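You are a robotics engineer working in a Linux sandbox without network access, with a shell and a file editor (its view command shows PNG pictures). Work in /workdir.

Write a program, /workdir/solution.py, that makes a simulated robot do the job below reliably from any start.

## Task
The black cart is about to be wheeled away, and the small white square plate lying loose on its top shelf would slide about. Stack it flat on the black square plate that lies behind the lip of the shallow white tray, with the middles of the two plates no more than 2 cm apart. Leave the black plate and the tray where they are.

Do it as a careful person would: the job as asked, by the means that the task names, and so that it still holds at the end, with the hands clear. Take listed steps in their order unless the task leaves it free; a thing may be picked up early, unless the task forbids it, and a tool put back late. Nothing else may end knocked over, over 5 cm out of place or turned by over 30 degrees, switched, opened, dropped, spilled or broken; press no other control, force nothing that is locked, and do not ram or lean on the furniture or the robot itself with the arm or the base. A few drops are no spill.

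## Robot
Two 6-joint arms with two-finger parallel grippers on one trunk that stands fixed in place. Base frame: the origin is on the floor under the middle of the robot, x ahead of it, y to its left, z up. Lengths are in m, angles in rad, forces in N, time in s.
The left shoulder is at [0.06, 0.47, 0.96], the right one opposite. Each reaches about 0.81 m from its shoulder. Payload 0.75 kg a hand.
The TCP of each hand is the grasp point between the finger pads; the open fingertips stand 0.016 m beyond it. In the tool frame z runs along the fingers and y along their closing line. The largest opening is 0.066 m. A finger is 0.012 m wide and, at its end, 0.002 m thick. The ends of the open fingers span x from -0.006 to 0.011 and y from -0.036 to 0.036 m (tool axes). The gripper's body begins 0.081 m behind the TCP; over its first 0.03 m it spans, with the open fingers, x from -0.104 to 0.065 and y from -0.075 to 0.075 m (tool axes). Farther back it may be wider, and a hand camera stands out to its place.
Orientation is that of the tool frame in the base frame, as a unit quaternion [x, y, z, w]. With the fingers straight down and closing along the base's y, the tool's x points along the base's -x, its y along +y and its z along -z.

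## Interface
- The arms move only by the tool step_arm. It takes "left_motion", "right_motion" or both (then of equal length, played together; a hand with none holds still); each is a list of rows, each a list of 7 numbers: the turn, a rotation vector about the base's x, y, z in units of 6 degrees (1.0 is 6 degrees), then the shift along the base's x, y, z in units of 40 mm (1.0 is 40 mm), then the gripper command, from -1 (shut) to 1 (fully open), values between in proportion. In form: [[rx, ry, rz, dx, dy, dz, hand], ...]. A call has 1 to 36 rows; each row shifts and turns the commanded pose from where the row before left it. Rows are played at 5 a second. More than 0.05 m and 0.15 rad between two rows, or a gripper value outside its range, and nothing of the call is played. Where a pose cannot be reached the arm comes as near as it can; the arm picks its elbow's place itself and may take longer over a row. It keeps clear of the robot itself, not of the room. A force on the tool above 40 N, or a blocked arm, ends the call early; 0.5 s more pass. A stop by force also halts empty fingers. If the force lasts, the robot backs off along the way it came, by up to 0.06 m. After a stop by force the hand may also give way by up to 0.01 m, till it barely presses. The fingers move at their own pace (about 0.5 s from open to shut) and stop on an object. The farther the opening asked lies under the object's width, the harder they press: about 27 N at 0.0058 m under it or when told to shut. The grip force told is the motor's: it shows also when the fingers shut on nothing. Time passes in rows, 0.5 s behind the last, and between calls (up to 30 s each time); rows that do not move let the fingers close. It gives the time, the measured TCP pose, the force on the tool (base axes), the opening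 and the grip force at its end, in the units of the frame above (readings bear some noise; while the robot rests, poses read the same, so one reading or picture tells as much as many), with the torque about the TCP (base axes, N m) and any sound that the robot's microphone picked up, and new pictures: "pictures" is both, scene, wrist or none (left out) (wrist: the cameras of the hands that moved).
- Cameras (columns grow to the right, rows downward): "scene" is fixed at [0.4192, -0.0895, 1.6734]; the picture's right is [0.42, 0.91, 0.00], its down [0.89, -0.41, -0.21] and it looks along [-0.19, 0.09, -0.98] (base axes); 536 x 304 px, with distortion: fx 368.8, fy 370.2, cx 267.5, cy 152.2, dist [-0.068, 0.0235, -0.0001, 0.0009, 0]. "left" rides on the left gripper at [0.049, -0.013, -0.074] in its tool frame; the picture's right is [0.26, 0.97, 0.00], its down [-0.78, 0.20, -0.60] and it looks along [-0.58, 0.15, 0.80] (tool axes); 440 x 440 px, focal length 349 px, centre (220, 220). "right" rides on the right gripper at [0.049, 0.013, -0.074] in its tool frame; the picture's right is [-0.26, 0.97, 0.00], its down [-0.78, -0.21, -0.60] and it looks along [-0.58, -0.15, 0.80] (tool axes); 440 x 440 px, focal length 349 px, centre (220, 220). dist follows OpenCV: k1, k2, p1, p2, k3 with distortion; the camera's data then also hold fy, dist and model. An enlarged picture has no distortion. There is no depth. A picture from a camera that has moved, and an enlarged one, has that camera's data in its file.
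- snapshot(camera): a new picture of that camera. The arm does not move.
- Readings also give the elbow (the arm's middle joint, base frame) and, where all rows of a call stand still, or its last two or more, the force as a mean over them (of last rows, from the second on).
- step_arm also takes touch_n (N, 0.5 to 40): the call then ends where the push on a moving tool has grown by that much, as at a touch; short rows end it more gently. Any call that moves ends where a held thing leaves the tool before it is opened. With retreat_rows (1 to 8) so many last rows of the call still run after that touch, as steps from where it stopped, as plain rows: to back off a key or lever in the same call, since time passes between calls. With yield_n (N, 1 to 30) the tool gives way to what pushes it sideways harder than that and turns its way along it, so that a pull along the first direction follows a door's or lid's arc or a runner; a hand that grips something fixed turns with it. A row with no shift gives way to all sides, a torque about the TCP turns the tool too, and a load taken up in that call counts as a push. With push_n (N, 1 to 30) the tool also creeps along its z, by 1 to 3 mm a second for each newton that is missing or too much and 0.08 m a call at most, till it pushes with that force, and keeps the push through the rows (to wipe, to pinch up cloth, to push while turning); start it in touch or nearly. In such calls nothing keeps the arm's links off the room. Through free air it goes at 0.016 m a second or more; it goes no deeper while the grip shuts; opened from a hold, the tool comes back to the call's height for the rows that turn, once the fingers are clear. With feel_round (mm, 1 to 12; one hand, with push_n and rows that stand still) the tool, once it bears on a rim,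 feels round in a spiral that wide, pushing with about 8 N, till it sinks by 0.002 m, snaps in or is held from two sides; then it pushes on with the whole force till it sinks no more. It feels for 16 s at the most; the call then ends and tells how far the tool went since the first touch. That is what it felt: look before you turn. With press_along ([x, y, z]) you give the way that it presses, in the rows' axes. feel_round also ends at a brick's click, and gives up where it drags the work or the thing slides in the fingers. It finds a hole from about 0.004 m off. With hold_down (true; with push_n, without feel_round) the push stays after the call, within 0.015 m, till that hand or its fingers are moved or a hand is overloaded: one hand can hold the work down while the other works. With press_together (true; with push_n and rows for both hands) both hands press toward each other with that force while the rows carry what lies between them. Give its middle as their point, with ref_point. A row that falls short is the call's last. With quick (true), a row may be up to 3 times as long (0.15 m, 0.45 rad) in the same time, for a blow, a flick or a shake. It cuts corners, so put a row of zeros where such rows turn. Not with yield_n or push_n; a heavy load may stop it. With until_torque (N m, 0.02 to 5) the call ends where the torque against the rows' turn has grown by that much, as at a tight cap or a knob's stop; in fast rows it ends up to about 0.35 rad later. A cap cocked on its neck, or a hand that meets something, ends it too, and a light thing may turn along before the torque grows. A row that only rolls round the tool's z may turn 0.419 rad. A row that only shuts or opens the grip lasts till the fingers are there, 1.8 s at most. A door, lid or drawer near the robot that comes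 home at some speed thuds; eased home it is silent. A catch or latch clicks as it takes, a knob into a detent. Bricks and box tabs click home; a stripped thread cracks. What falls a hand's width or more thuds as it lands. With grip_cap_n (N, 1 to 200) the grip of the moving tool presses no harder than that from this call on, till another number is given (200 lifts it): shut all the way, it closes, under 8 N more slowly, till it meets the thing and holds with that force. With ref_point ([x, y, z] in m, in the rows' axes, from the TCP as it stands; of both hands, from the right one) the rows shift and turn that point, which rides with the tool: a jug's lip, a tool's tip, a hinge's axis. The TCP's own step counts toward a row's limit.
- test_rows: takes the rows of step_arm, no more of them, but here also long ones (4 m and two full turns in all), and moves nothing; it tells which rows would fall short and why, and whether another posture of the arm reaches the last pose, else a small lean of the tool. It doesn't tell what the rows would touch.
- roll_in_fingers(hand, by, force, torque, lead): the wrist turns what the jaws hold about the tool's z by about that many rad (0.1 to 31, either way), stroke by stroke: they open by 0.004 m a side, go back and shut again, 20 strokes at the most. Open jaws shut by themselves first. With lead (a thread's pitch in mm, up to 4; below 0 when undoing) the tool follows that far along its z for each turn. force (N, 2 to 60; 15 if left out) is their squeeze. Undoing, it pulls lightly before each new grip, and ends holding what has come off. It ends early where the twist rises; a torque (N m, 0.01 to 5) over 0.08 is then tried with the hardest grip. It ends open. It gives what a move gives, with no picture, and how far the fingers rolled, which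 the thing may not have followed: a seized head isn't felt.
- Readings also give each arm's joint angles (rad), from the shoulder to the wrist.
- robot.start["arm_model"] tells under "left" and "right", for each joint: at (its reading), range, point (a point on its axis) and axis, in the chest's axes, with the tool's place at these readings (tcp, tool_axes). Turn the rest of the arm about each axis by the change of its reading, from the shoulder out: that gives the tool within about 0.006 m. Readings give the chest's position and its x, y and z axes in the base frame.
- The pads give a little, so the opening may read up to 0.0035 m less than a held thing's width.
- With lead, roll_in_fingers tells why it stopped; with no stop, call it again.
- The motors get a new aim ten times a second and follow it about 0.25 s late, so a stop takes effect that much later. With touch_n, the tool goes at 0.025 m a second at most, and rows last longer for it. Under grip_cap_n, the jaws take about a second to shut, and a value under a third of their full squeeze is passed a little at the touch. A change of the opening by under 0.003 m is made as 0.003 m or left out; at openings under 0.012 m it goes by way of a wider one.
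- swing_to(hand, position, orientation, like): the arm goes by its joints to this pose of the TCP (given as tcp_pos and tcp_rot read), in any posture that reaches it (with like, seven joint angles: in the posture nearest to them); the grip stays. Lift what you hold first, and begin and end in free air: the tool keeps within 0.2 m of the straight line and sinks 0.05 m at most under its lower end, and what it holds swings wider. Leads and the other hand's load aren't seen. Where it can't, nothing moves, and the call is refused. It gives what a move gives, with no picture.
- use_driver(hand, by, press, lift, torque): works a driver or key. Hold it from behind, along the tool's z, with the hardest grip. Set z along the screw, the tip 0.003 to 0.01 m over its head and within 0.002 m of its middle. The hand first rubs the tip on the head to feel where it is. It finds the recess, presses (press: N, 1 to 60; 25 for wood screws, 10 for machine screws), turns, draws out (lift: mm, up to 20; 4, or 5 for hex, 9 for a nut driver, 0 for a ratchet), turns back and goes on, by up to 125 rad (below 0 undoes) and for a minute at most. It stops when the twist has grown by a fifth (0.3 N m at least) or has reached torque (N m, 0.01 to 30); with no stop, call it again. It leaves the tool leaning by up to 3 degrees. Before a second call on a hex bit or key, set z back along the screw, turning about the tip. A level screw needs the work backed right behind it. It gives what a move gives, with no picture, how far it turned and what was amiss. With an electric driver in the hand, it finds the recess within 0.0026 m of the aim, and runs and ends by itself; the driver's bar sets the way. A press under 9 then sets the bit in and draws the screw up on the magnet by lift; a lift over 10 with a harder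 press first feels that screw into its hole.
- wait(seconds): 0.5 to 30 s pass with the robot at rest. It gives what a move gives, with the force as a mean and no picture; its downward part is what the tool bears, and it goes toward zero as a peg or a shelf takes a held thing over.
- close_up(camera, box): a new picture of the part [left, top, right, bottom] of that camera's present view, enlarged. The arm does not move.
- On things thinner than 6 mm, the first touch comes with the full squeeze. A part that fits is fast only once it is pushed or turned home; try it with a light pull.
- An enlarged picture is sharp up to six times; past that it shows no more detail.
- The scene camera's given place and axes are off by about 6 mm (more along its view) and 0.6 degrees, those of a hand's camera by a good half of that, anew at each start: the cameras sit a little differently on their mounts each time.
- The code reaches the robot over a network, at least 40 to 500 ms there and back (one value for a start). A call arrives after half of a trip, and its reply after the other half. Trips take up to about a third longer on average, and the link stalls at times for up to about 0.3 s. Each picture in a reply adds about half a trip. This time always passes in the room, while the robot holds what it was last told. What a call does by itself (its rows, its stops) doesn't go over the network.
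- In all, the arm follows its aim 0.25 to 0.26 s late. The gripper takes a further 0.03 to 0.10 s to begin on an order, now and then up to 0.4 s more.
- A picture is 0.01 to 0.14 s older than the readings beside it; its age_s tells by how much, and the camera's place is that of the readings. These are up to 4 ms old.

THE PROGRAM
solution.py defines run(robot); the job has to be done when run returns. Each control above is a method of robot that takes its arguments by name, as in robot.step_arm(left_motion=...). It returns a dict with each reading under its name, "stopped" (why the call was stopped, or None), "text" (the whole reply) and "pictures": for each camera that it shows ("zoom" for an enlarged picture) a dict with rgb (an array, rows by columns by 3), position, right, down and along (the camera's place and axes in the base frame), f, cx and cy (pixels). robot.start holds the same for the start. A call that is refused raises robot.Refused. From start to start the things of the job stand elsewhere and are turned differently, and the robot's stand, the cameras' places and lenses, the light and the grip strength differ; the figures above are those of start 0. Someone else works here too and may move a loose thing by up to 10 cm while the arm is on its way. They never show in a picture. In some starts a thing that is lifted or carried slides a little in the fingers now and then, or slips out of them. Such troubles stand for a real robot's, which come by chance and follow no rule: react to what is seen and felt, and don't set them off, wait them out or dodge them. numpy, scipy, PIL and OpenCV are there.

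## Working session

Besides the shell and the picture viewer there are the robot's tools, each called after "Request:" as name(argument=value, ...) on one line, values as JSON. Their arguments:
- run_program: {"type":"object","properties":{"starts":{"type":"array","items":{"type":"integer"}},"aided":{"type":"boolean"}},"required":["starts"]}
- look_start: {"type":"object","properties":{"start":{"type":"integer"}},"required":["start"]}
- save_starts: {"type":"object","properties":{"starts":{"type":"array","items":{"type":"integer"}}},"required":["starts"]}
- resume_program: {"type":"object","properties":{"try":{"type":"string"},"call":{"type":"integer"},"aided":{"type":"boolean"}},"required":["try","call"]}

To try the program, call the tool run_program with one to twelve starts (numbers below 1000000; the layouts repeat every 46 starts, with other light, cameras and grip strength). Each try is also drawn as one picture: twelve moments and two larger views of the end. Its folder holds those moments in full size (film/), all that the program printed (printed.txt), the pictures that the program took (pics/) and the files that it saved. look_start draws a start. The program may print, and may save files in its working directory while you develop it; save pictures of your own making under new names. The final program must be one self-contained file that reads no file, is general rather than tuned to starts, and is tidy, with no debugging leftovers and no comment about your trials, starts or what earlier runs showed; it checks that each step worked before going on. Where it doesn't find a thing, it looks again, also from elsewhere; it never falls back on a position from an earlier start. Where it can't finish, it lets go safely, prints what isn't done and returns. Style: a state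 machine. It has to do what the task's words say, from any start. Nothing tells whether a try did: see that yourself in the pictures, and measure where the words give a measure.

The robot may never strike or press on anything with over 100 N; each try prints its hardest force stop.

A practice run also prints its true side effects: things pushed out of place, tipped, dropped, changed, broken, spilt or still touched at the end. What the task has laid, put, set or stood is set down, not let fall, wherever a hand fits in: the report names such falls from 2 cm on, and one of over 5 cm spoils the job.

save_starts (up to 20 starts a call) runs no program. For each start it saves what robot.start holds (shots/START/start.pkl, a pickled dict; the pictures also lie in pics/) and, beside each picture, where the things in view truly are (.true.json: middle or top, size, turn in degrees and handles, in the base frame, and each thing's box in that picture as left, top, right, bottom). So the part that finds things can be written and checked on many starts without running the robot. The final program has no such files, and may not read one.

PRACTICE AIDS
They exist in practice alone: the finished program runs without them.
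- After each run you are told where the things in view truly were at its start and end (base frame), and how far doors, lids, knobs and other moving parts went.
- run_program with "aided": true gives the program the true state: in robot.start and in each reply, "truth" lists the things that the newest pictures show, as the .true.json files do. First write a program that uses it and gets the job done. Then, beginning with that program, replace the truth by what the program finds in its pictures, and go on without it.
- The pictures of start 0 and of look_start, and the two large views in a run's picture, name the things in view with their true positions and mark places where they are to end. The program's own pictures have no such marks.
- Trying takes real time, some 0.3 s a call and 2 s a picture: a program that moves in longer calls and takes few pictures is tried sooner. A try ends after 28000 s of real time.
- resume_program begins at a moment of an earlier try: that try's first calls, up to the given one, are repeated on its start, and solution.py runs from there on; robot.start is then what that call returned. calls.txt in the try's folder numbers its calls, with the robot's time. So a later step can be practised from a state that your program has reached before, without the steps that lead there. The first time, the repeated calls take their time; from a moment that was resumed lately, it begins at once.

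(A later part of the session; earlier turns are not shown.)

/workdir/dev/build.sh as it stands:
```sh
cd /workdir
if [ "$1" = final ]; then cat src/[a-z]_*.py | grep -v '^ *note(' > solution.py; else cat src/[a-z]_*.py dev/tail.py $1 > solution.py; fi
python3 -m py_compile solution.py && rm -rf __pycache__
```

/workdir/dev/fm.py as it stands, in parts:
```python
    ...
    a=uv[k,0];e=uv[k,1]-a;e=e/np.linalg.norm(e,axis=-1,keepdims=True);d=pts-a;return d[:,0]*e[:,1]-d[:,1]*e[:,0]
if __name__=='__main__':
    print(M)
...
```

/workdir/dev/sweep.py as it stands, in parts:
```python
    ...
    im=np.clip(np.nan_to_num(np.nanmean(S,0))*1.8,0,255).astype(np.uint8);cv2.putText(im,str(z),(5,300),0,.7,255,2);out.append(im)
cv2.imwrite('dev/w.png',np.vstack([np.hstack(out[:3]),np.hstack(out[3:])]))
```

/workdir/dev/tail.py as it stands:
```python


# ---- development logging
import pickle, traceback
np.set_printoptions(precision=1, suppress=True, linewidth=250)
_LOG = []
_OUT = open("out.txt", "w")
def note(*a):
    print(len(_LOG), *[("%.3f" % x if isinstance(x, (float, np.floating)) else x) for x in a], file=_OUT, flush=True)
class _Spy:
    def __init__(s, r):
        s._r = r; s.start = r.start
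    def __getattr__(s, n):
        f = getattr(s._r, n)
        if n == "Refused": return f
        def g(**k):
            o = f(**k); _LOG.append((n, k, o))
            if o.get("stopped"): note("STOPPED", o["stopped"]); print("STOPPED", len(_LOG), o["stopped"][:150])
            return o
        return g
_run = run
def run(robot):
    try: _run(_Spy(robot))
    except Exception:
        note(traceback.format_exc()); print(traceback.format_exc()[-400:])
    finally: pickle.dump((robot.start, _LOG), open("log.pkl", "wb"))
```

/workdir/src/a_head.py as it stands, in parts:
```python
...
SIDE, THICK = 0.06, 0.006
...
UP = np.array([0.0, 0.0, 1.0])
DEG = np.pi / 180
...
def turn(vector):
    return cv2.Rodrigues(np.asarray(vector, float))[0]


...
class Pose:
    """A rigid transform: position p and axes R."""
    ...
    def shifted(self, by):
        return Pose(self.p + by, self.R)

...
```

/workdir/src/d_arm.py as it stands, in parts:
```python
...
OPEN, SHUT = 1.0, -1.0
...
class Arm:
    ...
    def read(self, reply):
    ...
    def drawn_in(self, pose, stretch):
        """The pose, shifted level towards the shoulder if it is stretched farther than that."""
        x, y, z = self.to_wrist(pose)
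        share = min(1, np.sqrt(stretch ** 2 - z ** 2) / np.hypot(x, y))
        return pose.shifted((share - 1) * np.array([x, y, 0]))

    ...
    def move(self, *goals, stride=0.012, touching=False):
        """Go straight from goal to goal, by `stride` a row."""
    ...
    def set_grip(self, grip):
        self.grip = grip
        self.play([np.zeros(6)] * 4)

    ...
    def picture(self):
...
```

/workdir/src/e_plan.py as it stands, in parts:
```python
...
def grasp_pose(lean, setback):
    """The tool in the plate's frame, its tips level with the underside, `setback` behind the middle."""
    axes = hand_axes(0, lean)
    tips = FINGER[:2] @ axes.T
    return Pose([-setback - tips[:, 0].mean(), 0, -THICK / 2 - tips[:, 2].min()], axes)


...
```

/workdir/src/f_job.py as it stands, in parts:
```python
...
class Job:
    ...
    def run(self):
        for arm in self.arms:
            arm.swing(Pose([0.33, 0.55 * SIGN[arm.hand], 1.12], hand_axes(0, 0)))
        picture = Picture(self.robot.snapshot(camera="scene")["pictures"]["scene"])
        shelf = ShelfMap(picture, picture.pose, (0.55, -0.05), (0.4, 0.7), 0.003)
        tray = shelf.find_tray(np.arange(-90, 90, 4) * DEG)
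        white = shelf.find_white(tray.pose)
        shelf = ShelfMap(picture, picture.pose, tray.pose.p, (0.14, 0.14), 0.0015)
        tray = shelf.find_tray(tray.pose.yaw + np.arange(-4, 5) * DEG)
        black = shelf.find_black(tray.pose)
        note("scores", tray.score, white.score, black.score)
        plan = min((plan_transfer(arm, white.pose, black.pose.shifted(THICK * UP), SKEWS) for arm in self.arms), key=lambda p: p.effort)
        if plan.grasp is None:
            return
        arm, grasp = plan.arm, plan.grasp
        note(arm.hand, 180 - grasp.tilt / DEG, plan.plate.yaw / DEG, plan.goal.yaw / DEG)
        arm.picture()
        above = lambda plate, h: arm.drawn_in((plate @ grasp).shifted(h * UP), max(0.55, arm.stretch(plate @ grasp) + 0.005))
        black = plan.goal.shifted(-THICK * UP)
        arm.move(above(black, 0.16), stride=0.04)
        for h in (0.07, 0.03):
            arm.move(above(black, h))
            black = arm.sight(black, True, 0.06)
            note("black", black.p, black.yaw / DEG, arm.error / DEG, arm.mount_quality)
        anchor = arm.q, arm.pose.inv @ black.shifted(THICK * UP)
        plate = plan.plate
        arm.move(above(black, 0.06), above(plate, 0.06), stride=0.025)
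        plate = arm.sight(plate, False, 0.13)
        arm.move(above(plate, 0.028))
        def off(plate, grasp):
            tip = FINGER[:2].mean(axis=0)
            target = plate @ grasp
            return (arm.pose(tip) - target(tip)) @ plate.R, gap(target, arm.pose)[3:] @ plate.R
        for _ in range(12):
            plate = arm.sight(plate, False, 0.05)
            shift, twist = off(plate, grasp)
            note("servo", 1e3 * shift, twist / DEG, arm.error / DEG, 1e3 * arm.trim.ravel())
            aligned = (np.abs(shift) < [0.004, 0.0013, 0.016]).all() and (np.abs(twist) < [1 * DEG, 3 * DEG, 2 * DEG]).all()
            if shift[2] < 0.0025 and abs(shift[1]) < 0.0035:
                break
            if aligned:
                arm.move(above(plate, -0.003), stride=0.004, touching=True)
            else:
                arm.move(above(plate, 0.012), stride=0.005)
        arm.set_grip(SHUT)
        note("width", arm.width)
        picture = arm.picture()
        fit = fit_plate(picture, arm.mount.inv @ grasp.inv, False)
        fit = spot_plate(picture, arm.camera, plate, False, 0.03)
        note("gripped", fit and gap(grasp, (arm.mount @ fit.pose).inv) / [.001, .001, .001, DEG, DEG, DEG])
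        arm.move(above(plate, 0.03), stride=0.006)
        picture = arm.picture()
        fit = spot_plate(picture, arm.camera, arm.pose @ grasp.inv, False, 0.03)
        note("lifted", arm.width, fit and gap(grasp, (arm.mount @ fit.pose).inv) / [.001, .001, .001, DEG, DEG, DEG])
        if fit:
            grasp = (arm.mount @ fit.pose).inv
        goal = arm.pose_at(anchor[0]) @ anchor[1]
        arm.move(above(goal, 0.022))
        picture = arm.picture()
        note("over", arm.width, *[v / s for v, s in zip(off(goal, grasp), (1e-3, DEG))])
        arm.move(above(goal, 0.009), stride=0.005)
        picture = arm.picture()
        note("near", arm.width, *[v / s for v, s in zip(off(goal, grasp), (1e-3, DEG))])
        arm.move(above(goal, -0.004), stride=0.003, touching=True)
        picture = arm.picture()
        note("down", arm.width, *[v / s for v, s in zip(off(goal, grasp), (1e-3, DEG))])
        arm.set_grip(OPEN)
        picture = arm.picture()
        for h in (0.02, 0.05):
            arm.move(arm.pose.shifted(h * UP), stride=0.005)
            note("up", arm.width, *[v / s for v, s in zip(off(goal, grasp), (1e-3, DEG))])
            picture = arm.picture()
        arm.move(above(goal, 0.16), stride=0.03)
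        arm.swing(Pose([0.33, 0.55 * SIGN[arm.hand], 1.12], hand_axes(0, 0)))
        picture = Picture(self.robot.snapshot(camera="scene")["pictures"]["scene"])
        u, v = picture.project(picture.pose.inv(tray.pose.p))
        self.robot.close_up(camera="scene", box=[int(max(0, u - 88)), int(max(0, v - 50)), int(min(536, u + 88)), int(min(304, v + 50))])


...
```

Request:
run_program(starts=[0,1,7,25], aided=true)

```text
start 0: the program ran to its end; ended at 13 s after 7 calls; force stops 0; side effects: none; picture: runs/008_start0/film.png
truly, at the start (base frame, m): plastic specimen middle [0.383, 0.02, 0.853], turned 0.0 degrees; plastic specimen middle [0.441, -0.13, 0.857], turned 2.0 degrees; specimen tray middle [0.403, -0.13, 0.856], turned 0.0 degrees; led driver middle [0.398, -0.314, 0.869], turned -8.0 degrees; smoke sensor middle [0.6, -0.316, 0.872], turned 3.0 degrees; power supply middle [0.393, -0.47, 0.871], turned -2.0 degrees; relay box middle [0.586, -0.48, 0.875], turned 0.0 degrees
truly, at the end (base frame, m): plastic specimen middle [0.383, 0.02, 0.853], turned 0.0 degrees; plastic specimen middle [0.441, -0.13, 0.857], turned 2.0 degrees; specimen tray middle [0.403, -0.13, 0.856], turned 0.0 degrees; led driver middle [0.398, -0.314, 0.869], turned -8.0 degrees; power supply middle [0.393, -0.47, 0.871], turned -2.0 degrees
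 (most recent call last):
  File "solution.py", line 750, in run
    try: _run(_Spy(robot))
         ~~~~^^^^^^^^^^^^^
  File "solution.py", line 727, in run
    Job(robot).run()
    ~~~~~~~~~~~~~~^^
  File "solution.py", line 670, in run
    note("black", black.p, black.yaw / DEG, arm.error / DEG, arm.mount_quality)
                  ^^^^^^^
AttributeError: 'NoneType' object has no attribute 'p'

start 1: the program ran to its end; ended at 47 s after 37 calls; force stops 0; side effects: none; picture: runs/008_start1/film.png
truly, at the start (base frame, m): plastic specimen middle [0.4, -0.166, 0.853], turned 0.0 degrees; plastic specimen middle [0.458, -0.316, 0.857], turned 2.0 degrees; specimen tray middle [0.42, -0.316, 0.856], turned 0.0 degrees; led driver middle [0.415, -0.5, 0.869], turned -8.0 degrees; power supply middle [0.41, -0.656, 0.871], turned -2.0 degrees; smoke sensor middle [0.617, -0.502, 0.872], turned 3.0 degrees; relay box middle [0.603, -0.666, 0.875], turned 0.0 degrees
truly, at the end (base frame, m): plastic specimen middle [0.462, -0.313, 0.863], turned 2.0 degrees; plastic specimen middle [0.46, -0.31, 0.857], turned 2.0 degrees; specimen tray middle [0.42, -0.313, 0.856], turned 0.0 degrees; led driver middle [0.415, -0.497, 0.869], turned -8.0 degrees; power supply middle [0.41, -0.653, 0.871], turned -2.0 degrees; smoke sensor middle [0.617, -0.499, 0.872], turned 3.0 degrees; relay box middle [0.603, -0.664, 0.875], turned 0.0 degrees

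start 7: the program ran to its end; ended at 48 s after 37 calls; force stops 0; side effects: none; picture: runs/008_start7/film.png
truly, at the start (base frame, m): plastic specimen middle [0.4, 0.104, 0.853], turned 0.0 degrees; plastic specimen middle [0.458, -0.046, 0.857], turned 2.0 degrees; specimen tray middle [0.42, -0.046, 0.856], turned 0.0 degrees; led driver middle [0.415, -0.23, 0.869], turned -8.0 degrees; power supply middle [0.41, -0.386, 0.871], turned -2.0 degrees; smoke sensor middle [0.617, -0.232, 0.872], turned 3.0 degrees; relay box middle [0.603, -0.396, 0.875], turned 0.0 degrees
truly, at the end (base frame, m): plastic specimen middle [0.458, -0.049, 0.863], turned 2.0 degrees; plastic specimen middle [0.458, -0.049, 0.857], turned 2.0 degrees; specimen tray middle [0.42, -0.049, 0.856], turned 0.0 degrees; power supply middle [0.41, -0.389, 0.871], turned -2.0 degrees; relay box middle [0.603, -0.399, 0.875], turned 0.0 degrees; led driver middle [0.415, -0.232, 0.869], turned -8.0 degrees

start 25: the program ran to its end; ended at 12 s after 7 calls; force stops 0; side effects: none; picture: runs/008_start25/film.png
truly, at the start (base frame, m): plastic specimen middle [0.493, 0.02, 0.853], turned 0.0 degrees; plastic specimen middle [0.551, -0.13, 0.857], turned 2.0 degrees; specimen tray middle [0.513, -0.13, 0.856], turned 0.0 degrees; led driver middle [0.508, -0.314, 0.869], turned -8.0 degrees; power supply middle [0.503, -0.47, 0.871], turned -2.0 degrees; smoke sensor middle [0.71, -0.316, 0.872], turned 3.0 degrees
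truly, at the end (base frame, m): plastic specimen middle [0.493, 0.02, 0.853], turned 0.0 degrees; plastic specimen middle [0.551, -0.13, 0.857], turned 2.0 degrees; specimen tray middle [0.513, -0.13, 0.856], turned 0.0 degrees; led driver middle [0.508, -0.314, 0.869], turned -8.0 degrees; smoke sensor middle [0.71, -0.316, 0.872], turned 3.0 degrees; power supply middle [0.503, -0.47, 0.871], turned -2.0 degrees; relay box middle [0.696, -0.48, 0.875], turned 0.0 degrees; intake cart middle [0.613, -0.203, 0.533], turned 0.0 degrees
 (most recent call last):
  File "solution.py", line 750, in run
    try: _run(_Spy(robot))
         ~~~~^^^^^^^^^^^^^
  File "solution.py", line 727, in run
    Job(robot).run()
    ~~~~~~~~~~~~~~^^
  File "solution.py", line 670, in run
    note("black", black.p, black.yaw / DEG, arm.error / DEG, arm.mount_quality)
                  ^^^^^^^
AttributeError: 'NoneType' object has no attribute 'p'
```

```bash
cd /workdir && for s in 0 1 7 25; do echo == $s; grep -v '^ \|^$' runs/008_start$s/out.txt | cut -c1-200; done
cat > dev/show.py <<'E'
import sys,pickle,numpy as np,cv2
def load(r): return pickle.load(open(f'runs/{r}/log.pkl','rb'))
def sheet(items,cols=5,size=300,out='dev/w.png'):
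    ims=[]
    for lab,rgb in items:
        s=size/max(rgb.shape[:2]);im=cv2.resize(np.ascontiguousarray(rgb[...,::-1]),None,fx=s,fy=s,interpolation=cv2.INTER_AREA)
        c=np.zeros((size,size,3),np.uint8);c[:im.shape[0],:im.shape[1]]=im;cv2.putText(c,str(lab),(3,15),0,.5,(0,0,255),2);ims.append(c)
    while len(ims)%cols:ims.append(ims[0]*0)
    cv2.imwrite(out,np.vstack([np.hstack(ims[i:i+cols]) for i in range(0,len(ims),cols)]))
if __name__=='__main__':
    items=[];size=int(sys.argv[1])
    for a in sys.argv[2:]:
        r,_,sel=a.partition(':');st,log=load(r)
        ok=lambda i: not sel or any(int(s.split('-')[0])<=i<=int(s.split('-')[-1]) for s in sel.split(','))
        items+=[(f"{r.split('start')[1]}:{i}",p['rgb']) for i,(n,k,o) in enumerate(log,1) if ok(i) for p in (o.get('pictures') or {}).values()]
    sheet(items,cols=min(len(items),1500//size),size=size)
E
cat > dev/calls.py <<'E'
import sys,pickle,numpy as np
st,log=pickle.load(open(f'runs/{sys.argv[1]}/log.pkl','rb'))
a,b=map(int,sys.argv[2:4]) if len(sys.argv)>2 else (0,999)
for i,(n,k,o) in enumerate(log,1):
    if not a<=i<=b:continue
    h='left' if 'left_motion' in k or 'left' in k.values() else 'right'
    tr=[(t['centre'],t['yaw'],t['tilt']) for t in o.get('truth') or [] if 'specimen' in t['name']] if o.get('pictures') else ''
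    print(i,n,o.get('clock'),*([o.get(h+'_tcp_pos'),o.get(h+'_contact_force'),o.get(h+'_width'),o.get(h+'_gripper_force')] if h+'_width' in o else []),tr)
E
python3 dev/calls.py 008_start1; python3 dev/show.py 300 008_start1 008_start0:7 008_start25:7
```

```text
== 0
3 scores 0.893 0.853 0.906
3 right 20.000 93.000 92.000
7 Traceback (most recent call last):
AttributeError: 'NoneType' object has no attribute 'p'
== 1
3 scores 0.765 0.860 0.888
3 right 0.000 -3.000 3.000
7 black [ 0.5 -0.3  0.9] 5.829 [ 0.  -0.2 -0.2  4.  -0.1 -0. ] 1.000
9 black [ 0.5 -0.3  0.9] 5.708 [ 0.  -0.2 -0.2  4.3 -0.6 -0.1] 1.000
13 servo [ 0.4 -0.9 28.7] [-0.   0.1 -0.4] [ 0.  -0.1 -0.2  4.3 -0.3 -0.1] [-0.5 -0.9 -0.4 -1.  -2.3 -3.4  0.   0.   1.6  2.4 -0.1 -3.4]
15 servo [ 0.4  0.1 11.7] [0.2 0.1 0.3] [ 0.  -0.1 -0.1  4.3 -0.2 -0. ] [ 0.1 -0.7 -1.4 -2.9 -2.3 -3.4  0.   0.   1.6  2.4  2.5  0.8]
17 servo [0.5 0.1 0.3] [ 0.2 -0.3  0.2] [ 0.  -0.2 -0.1  4.4 -0.1 -0. ] [ 0.1 -0.7 -1.4 -2.9 -2.3 -3.4  0.   0.   1.6  2.4  2.5  0.8]
18 width 0.059
19 gripped [ 0.3  0.1  0.4  0.1 -0.2  0.2]
21 lifted 0.059 [ 0.4  0.1  0.3  0.1 -0.2  0.2]
23 over 0.059 [-0.7 -0.5 22. ] [-0.  -0.1  0.1]
25 near 0.059 [ 1.3 -1.   9.4] [-0.2 -0.3 -0.1]
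27 down 0.059 [2.2 0.4 0.7] [ 0.1 -0.4 -0.1]
30 up 0.066 [ 3.3  1.2 18.4] [ 0.3 -0.5 -0. ]
32 up 0.066 [ 2.3  1.  68.9] [ 0.3 -0.6 -0.2]
== 7
3 scores 0.794 0.847 0.897
3 left 36.000 -87.000 -77.000
7 black [ 0.5 -0.   0.9] -88.860 [ 0.  -0.1 -0.   1.3  0.5  2.5] 0.993
9 black [ 0.5 -0.   0.9] -88.727 [ 0.  -0.  -0.   1.3  0.4  2.5] 0.993
13 servo [-0.7  0.3 27.5] [ 0.1 -0.1  0.4] [ 0.  -0.   0.   1.1  0.3  2.9] [-0.8 -3.1 -0.9  1.1  3.   0.   0.3 -4.2  0.3  0.   3.5 -3.3]
15 servo [ 0.1 -0.2 11.8] [ 0.1 -0.  -0.4] [ 0.  -0.   0.   1.1  0.4  2.9] [-0.6 -3.4 -0.8  1.1  3.   0.   0.3 -4.2  0.3  0.   2.4  0.4]
17 servo [-0.4 -0.3  0.9] [ 0.1 -0.4  0.1] [ 0.  -0.   0.   1.1  0.4  2.8] [-0.6 -3.4 -0.8  1.1  3.   0.   0.3 -4.2  0.3  0.   2.4  0.4]
18 width 0.059
19 gripped [-0.5 -0.1  0.9 -0.  -0.4 -0.1]
21 lifted 0.059 None
23 over 0.059 [-1.1  0.2 21.6] [0.1 0.2 0.1]
25 near 0.059 [-1.3 -1.3  6.5] [-0.2  0.6  0.2]
27 down 0.059 [2.5 0.1 2. ] [ 0.1 -1.   0.2]
30 up 0.066 [ 0.8  1.6 19. ] [ 0.3 -0.2  0.3]
32 up 0.066 [ 0.1  0.5 68.8] [ 0.1 -0.1  0.1]
== 25
3 scores 0.868 0.871 0.847
3 right 40.000 87.000 82.000
7 Traceback (most recent call last):
AttributeError: 'NoneType' object has no attribute 'p'
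1 swing_to 1.1 [0.333, 0.5488, 1.1083] [0.4, -0.9, -8.9] 0.0659 0.0 
2 swing_to 2.5 [0.3343, -0.5501, 1.1122] [15.0, -3.9, 8.4] 0.0659 0.1 
3 snapshot None [([0.4, -0.166, 0.853], 0.0, 0), ([0.458, -0.316, 0.857], 2.0, 0), ([0.42, -0.316, 0.856], 0.0, 0)]
4 snapshot None [([0.4, -0.166, 0.853], 0.0, 0), ([0.458, -0.316, 0.857], 2.0, 0), ([0.42, -0.316, 0.856], 0.0, 0)]
5 step_arm 6.9 [0.4652, -0.3197, 1.0297] [-15.4, -7.6, -5.4] 0.0659 0.0 
6 step_arm 9.8 [0.4644, -0.3174, 0.9395] [2.2, 0.5, 5.2] 0.0659 0.0 
7 snapshot None [([0.4, -0.166, 0.853], 0.0, 0), ([0.458, -0.316, 0.857], 2.0, 0), ([0.42, -0.316, 0.856], 0.0, 0)]
8 step_arm 12.1 [0.4635, -0.3159, 0.8981] [3.2, 0.6, 6.3] 0.0659 0.1 
9 snapshot None [([0.4, -0.166, 0.853], 0.0, 0), ([0.458, -0.316, 0.857], 2.0, 0), ([0.42, -0.316, 0.856], 0.0, 0)]
10 step_arm 15.5 [0.4129, -0.1794, 0.9249] [-13.7, -13.2, -2.0] 0.0659 0.0 
11 snapshot None [([0.4, -0.166, 0.853], 0.0, 0), ([0.458, -0.316, 0.857], 2.0, 0), ([0.42, -0.316, 0.856], 0.0, 0)]
12 step_arm 18.0 [0.4072, -0.1642, 0.8937] [2.2, 0.1, 5.9] 0.0659 0.0 
13 snapshot None [([0.4, -0.166, 0.853], 0.0, 0), ([0.458, -0.316, 0.857], 2.0, 0), ([0.42, -0.316, 0.856], 0.0, 0)]
14 step_arm 19.9 [0.4067, -0.1627, 0.8767] [2.2, 1.3, 6.4] 0.0659 0.0 
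15 snapshot None [([0.4, -0.166, 0.853], 0.0, 0), ([0.458, -0.316, 0.857], 2.0, 0), ([0.42, -0.316, 0.856], 0.0, 0)]
16 step_arm 22.3 [0.4066, -0.1612, 0.8652] [4.5, 3.3, 10.4] 0.0659 0.1 
17 snapshot None [([0.4, -0.164, 0.853], 0.0, 0), ([0.458, -0.314, 0.857], 2.0, 0), ([0.42, -0.314, 0.856], 0.0, 0)]
18 step_arm 24.3 [0.4065, -0.1612, 0.8652] [9.6, 8.6, 13.4] 0.0589 27.1 
19 snapshot None [([0.4, -0.164, 0.853], 0.0, 0), ([0.458, -0.314, 0.857], 2.0, 0), ([0.42, -0.314, 0.856], 0.0, 0)]
20 step_arm 26.7 [0.4066, -0.1616, 0.8933] [-0.3, 0.0, -9.8] 0.0589 27.4 
21 snapshot None [([0.4, -0.164, 0.881], 0.0, 0), ([0.458, -0.314, 0.857], 2.0, 0), ([0.42, -0.314, 0.856], 0.0, 0)]
22 step_arm 31.3 [0.4647, -0.3155, 0.8968] [15.7, 7.8, -3.2] 0.0589 26.7 
23 snapshot None [([0.458, -0.317, 0.884], 2.0, 1), ([0.458, -0.314, 0.857], 2.0, 0), ([0.42, -0.314, 0.856], 0.0, 0)]
24 step_arm 33.1 [0.4665, -0.3156, 0.8842] [3.0, -0.1, 6.4] 0.0589 26.7 
25 snapshot None [([0.46, -0.317, 0.872], 2.0, 1), ([0.458, -0.314, 0.857], 2.0, 0), ([0.42, -0.314, 0.856], 0.0, 0)]
26 step_arm 35.2 [0.467, -0.3141, 0.8755] [4.1, 1.8, 13.8] 0.0589 27.4 
27 snapshot None [([0.461, -0.316, 0.863], 2.0, 0), ([0.459, -0.314, 0.857], 2.0, 0), ([0.42, -0.314, 0.856], 0.0, 0)]
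28 step_arm 37.1 [0.4679, -0.3136, 0.8748] [9.3, 3.6, 13.5] 0.0659 0.1 
29 snapshot None [([0.462, -0.313, 0.863], 2.0, 0), ([0.459, -0.31, 0.857], 2.0, 0), ([0.42, -0.313, 0.856], 0.0, 0)]
30 step_arm 39.4 [0.4682, -0.3135, 0.8932] [0.0, -0.1, -9.9] 0.0659 0.1 
31 snapshot None [([0.462, -0.313, 0.863], 2.0, 0), ([0.46, -0.31, 0.857], 2.0, 0), ([0.42, -0.313, 0.856], 0.0, 0)]
32 step_arm 42.7 [0.4683, -0.3143, 0.9436] [0.4, -0.1, -9.1] 0.0659 0.0 
33 snapshot None [([0.462, -0.313, 0.863], 2.0, 0), ([0.46, -0.31, 0.857], 2.0, 0), ([0.42, -0.313, 0.856], 0.0, 0)]
34 step_arm 44.8 [0.4638, -0.3168, 1.0367] [0.5, 1.3, -8.3] 0.0659 0.1 
35 swing_to 46.4 [0.336, -0.5508, 1.1124] [13.8, -2.1, 7.3] 0.0659 0.1 
36 snapshot None [([0.462, -0.313, 0.863], 2.0, 0), ([0.46, -0.31, 0.857], 2.0, 0), ([0.42, -0.313, 0.856], 0.0, 0)]
37 close_up None [([0.462, -0.313, 0.863], 2.0, 0), ([0.46, -0.31, 0.857], 2.0, 0), ([0.42, -0.313, 0.856], 0.0, 0)]
```

View /workdir/dev/w.png

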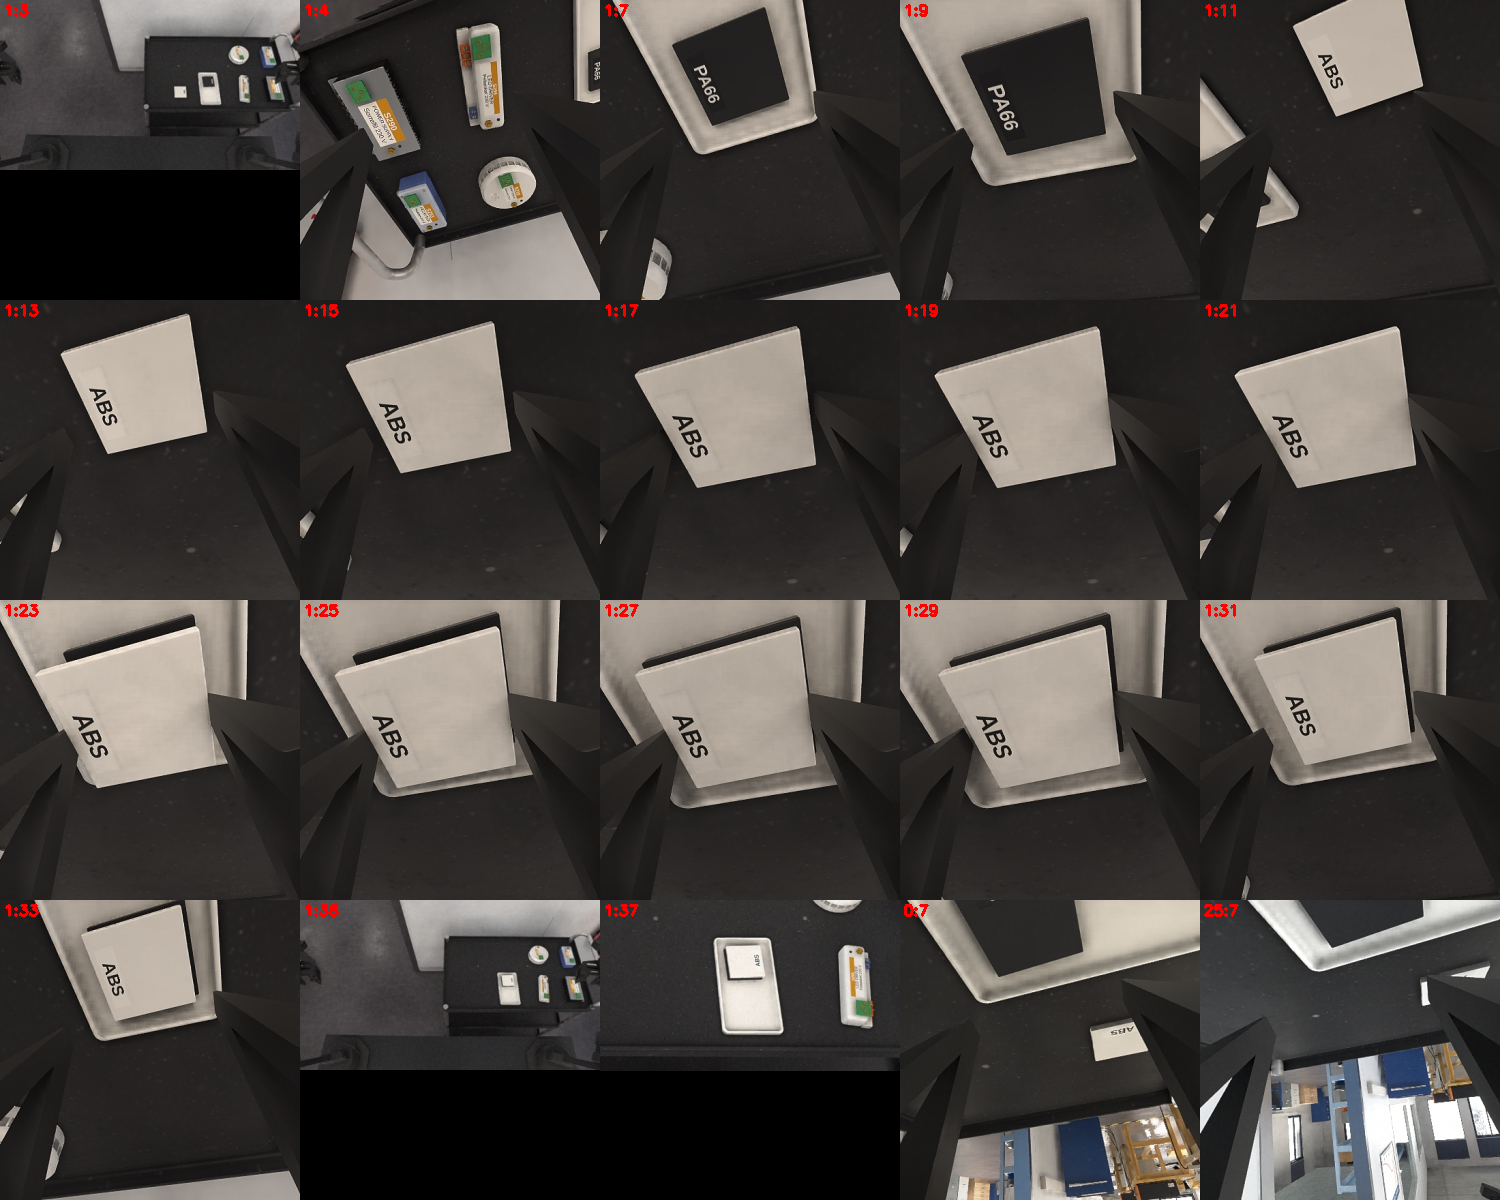

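```bash
cd /workdir && python3 dev/calls.py 008_start7 14 34; python3 dev/show.py 375 008_start7:7-33,37
```

```text
14 step_arm 22.7 [0.3993, 0.119, 0.8783] [3.2, -2.1, 5.9] 0.0659 0.1 
15 snapshot None [([0.4, 0.104, 0.853], 0.0, 0), ([0.458, -0.046, 0.857], 2.0, 0), ([0.42, -0.046, 0.856], 0.0, 0)]
16 step_arm 24.6 [0.3992, 0.1183, 0.8674] [2.7, -0.7, 9.3] 0.0659 0.0 
17 snapshot None [([0.4, 0.103, 0.853], 0.0, 0), ([0.458, -0.047, 0.857], 2.0, 0), ([0.42, -0.047, 0.856], 0.0, 0)]
18 step_arm 26.4 [0.399, 0.118, 0.8673] [-1.4, 2.2, 8.6] 0.0589 33.1 
19 snapshot None [([0.4, 0.102, 0.853], 0.0, 0), ([0.458, -0.048, 0.857], 2.0, 0), ([0.42, -0.048, 0.856], 0.0, 0)]
20 step_arm 28.6 [0.3987, 0.1183, 0.8966] [0.1, 0.2, -10.5] 0.0589 32.8 
21 snapshot None [([0.399, 0.103, 0.882], 0.0, 1), ([0.458, -0.048, 0.857], 2.0, 0), ([0.42, -0.048, 0.856], 0.0, 0)]
22 step_arm 32.6 [0.4582, -0.0317, 0.8978] [-19.7, 19.5, -1.6] 0.0586 32.9 
23 snapshot None [([0.459, -0.046, 0.883], 2.0, 3), ([0.458, -0.048, 0.857], 2.0, 0), ([0.42, -0.048, 0.856], 0.0, 0)]
24 step_arm 34.5 [0.4567, -0.0315, 0.8828] [1.2, 0.8, 4.4] 0.0586 32.9 
25 snapshot None [([0.457, -0.046, 0.867], 2.0, 3), ([0.458, -0.048, 0.857], 2.0, 0), ([0.42, -0.048, 0.856], 0.0, 0)]
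26 step_arm 36.4 [0.458, -0.0349, 0.878] [5.4, -5.3, 8.3] 0.0586 33.1 
27 snapshot None [([0.458, -0.049, 0.863], 2.0, 1), ([0.458, -0.049, 0.857], 2.0, 0), ([0.42, -0.049, 0.856], 0.0, 0)]
28 step_arm 38.1 [0.4575, -0.0331, 0.8715] [-6.5, 7.1, 4.5] 0.0659 0.0 
29 snapshot None [([0.458, -0.049, 0.863], 2.0, 0), ([0.458, -0.049, 0.857], 2.0, 0), ([0.42, -0.049, 0.856], 0.0, 0)]
30 step_arm 40.3 [0.4594, -0.0333, 0.8952] [4.8, -5.6, -6.9] 0.0659 0.1 
31 snapshot None [([0.458, -0.049, 0.863], 2.0, 0), ([0.458, -0.049, 0.857], 2.0, 0), ([0.42, -0.049, 0.856], 0.0, 0)]
32 step_arm 43.4 [0.459, -0.0329, 0.945] [-1.0, -0.3, -8.6] 0.0659 0.0 
33 snapshot None [([0.458, -0.049, 0.863], 2.0, 0), ([0.458, -0.049, 0.857], 2.0, 0), ([0.42, -0.049, 0.856], 0.0, 0)]
34 step_arm 45.4 [0.4278, -0.0028, 1.037] [19.4, -18.8, 4.0] 0.0659 0.0 
```

View /workdir/dev/w.png

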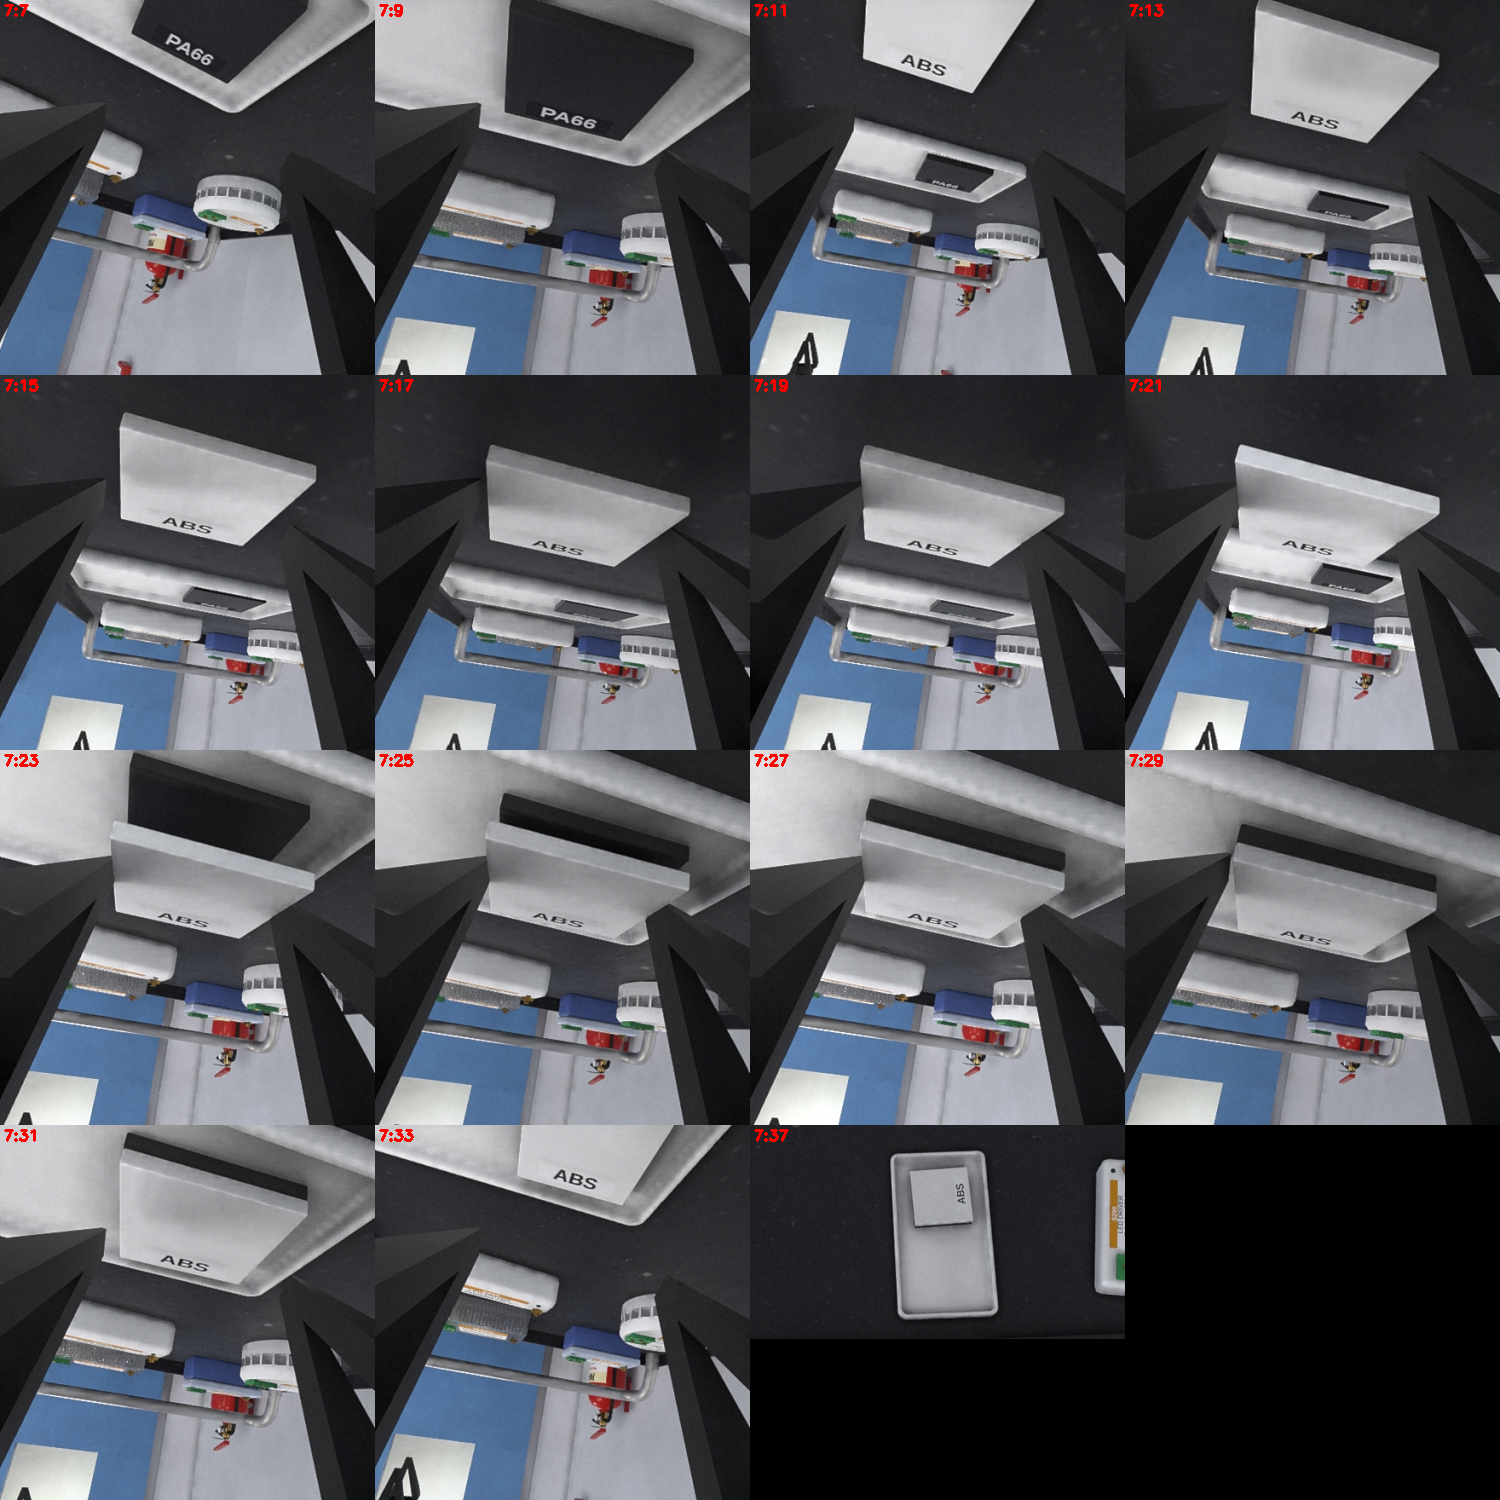

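```bash
cd /workdir && python3 - <<'E'
s=open('src/f_job.py').read()
s=s.replace("""        black = plan.goal.shifted(-THICK * UP)
        arm.move(above(black, 0.16), stride=0.04)
        for h in (0.07, 0.03):
            arm.move(above(black, h))""","""        def view(plate, h, g=None):
            p = plate @ (g or grasp)
            lean = np.pi - p.tilt
            return p.shifted(h * (UP - np.tan(lean * 0.6 + 20 * DEG) * plate.R[:, 0]))
        black = plan.goal.shifted(-THICK * UP)
        arm.move(above(black, 0.16), stride=0.04)
        for h in (0.055, 0.025):
            arm.move(view(black, h))""")
s=s.replace("above(black, 0.06), above(plate, 0.06)","view(black, 0.055), view(plate, 0.055)").replace("arm.move(above(plate, 0.028))","arm.move(view(plate, 0.025))").replace("above(plate, -0.003)","above(plate, 0.0005)")
i=s.index("        arm.move(above(goal, 0.022))");j=s.index("        arm.move(above(goal, 0.16), stride=0.03)")
s=s[:i]+"""        rng = np.random.default_rng(int(abs(self.robot.start["left_tcp_pos"][0]) * 1e4))
        share = rng.uniform(0.15, 0.56)
        goal = Pose(goal.p + share * (plate.p - goal.p) * [1, 1, 0] + [rng.uniform(-.04, 0), 0, 0], turn(UP * rng.uniform(-.2, .2)) @ goal.R)
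        note("share", share)
        arm.move(above(goal, 0.02))
        arm.picture()
        arm.set_grip(OPEN)
        arm.picture()
        for h, lean in ((0.06, None), (0.09, 0), (0.05, 10), (0.025, None)):
            arm.move(arm.drawn_in(view(goal, h, None if lean is None else grasp_pose(lean * DEG, 0)), 0.56))
            arm.picture()
"""+s[j:]
open('src/f_job.py','w').write(s)
E
sh dev/build.sh
```

```text
(no output)
```

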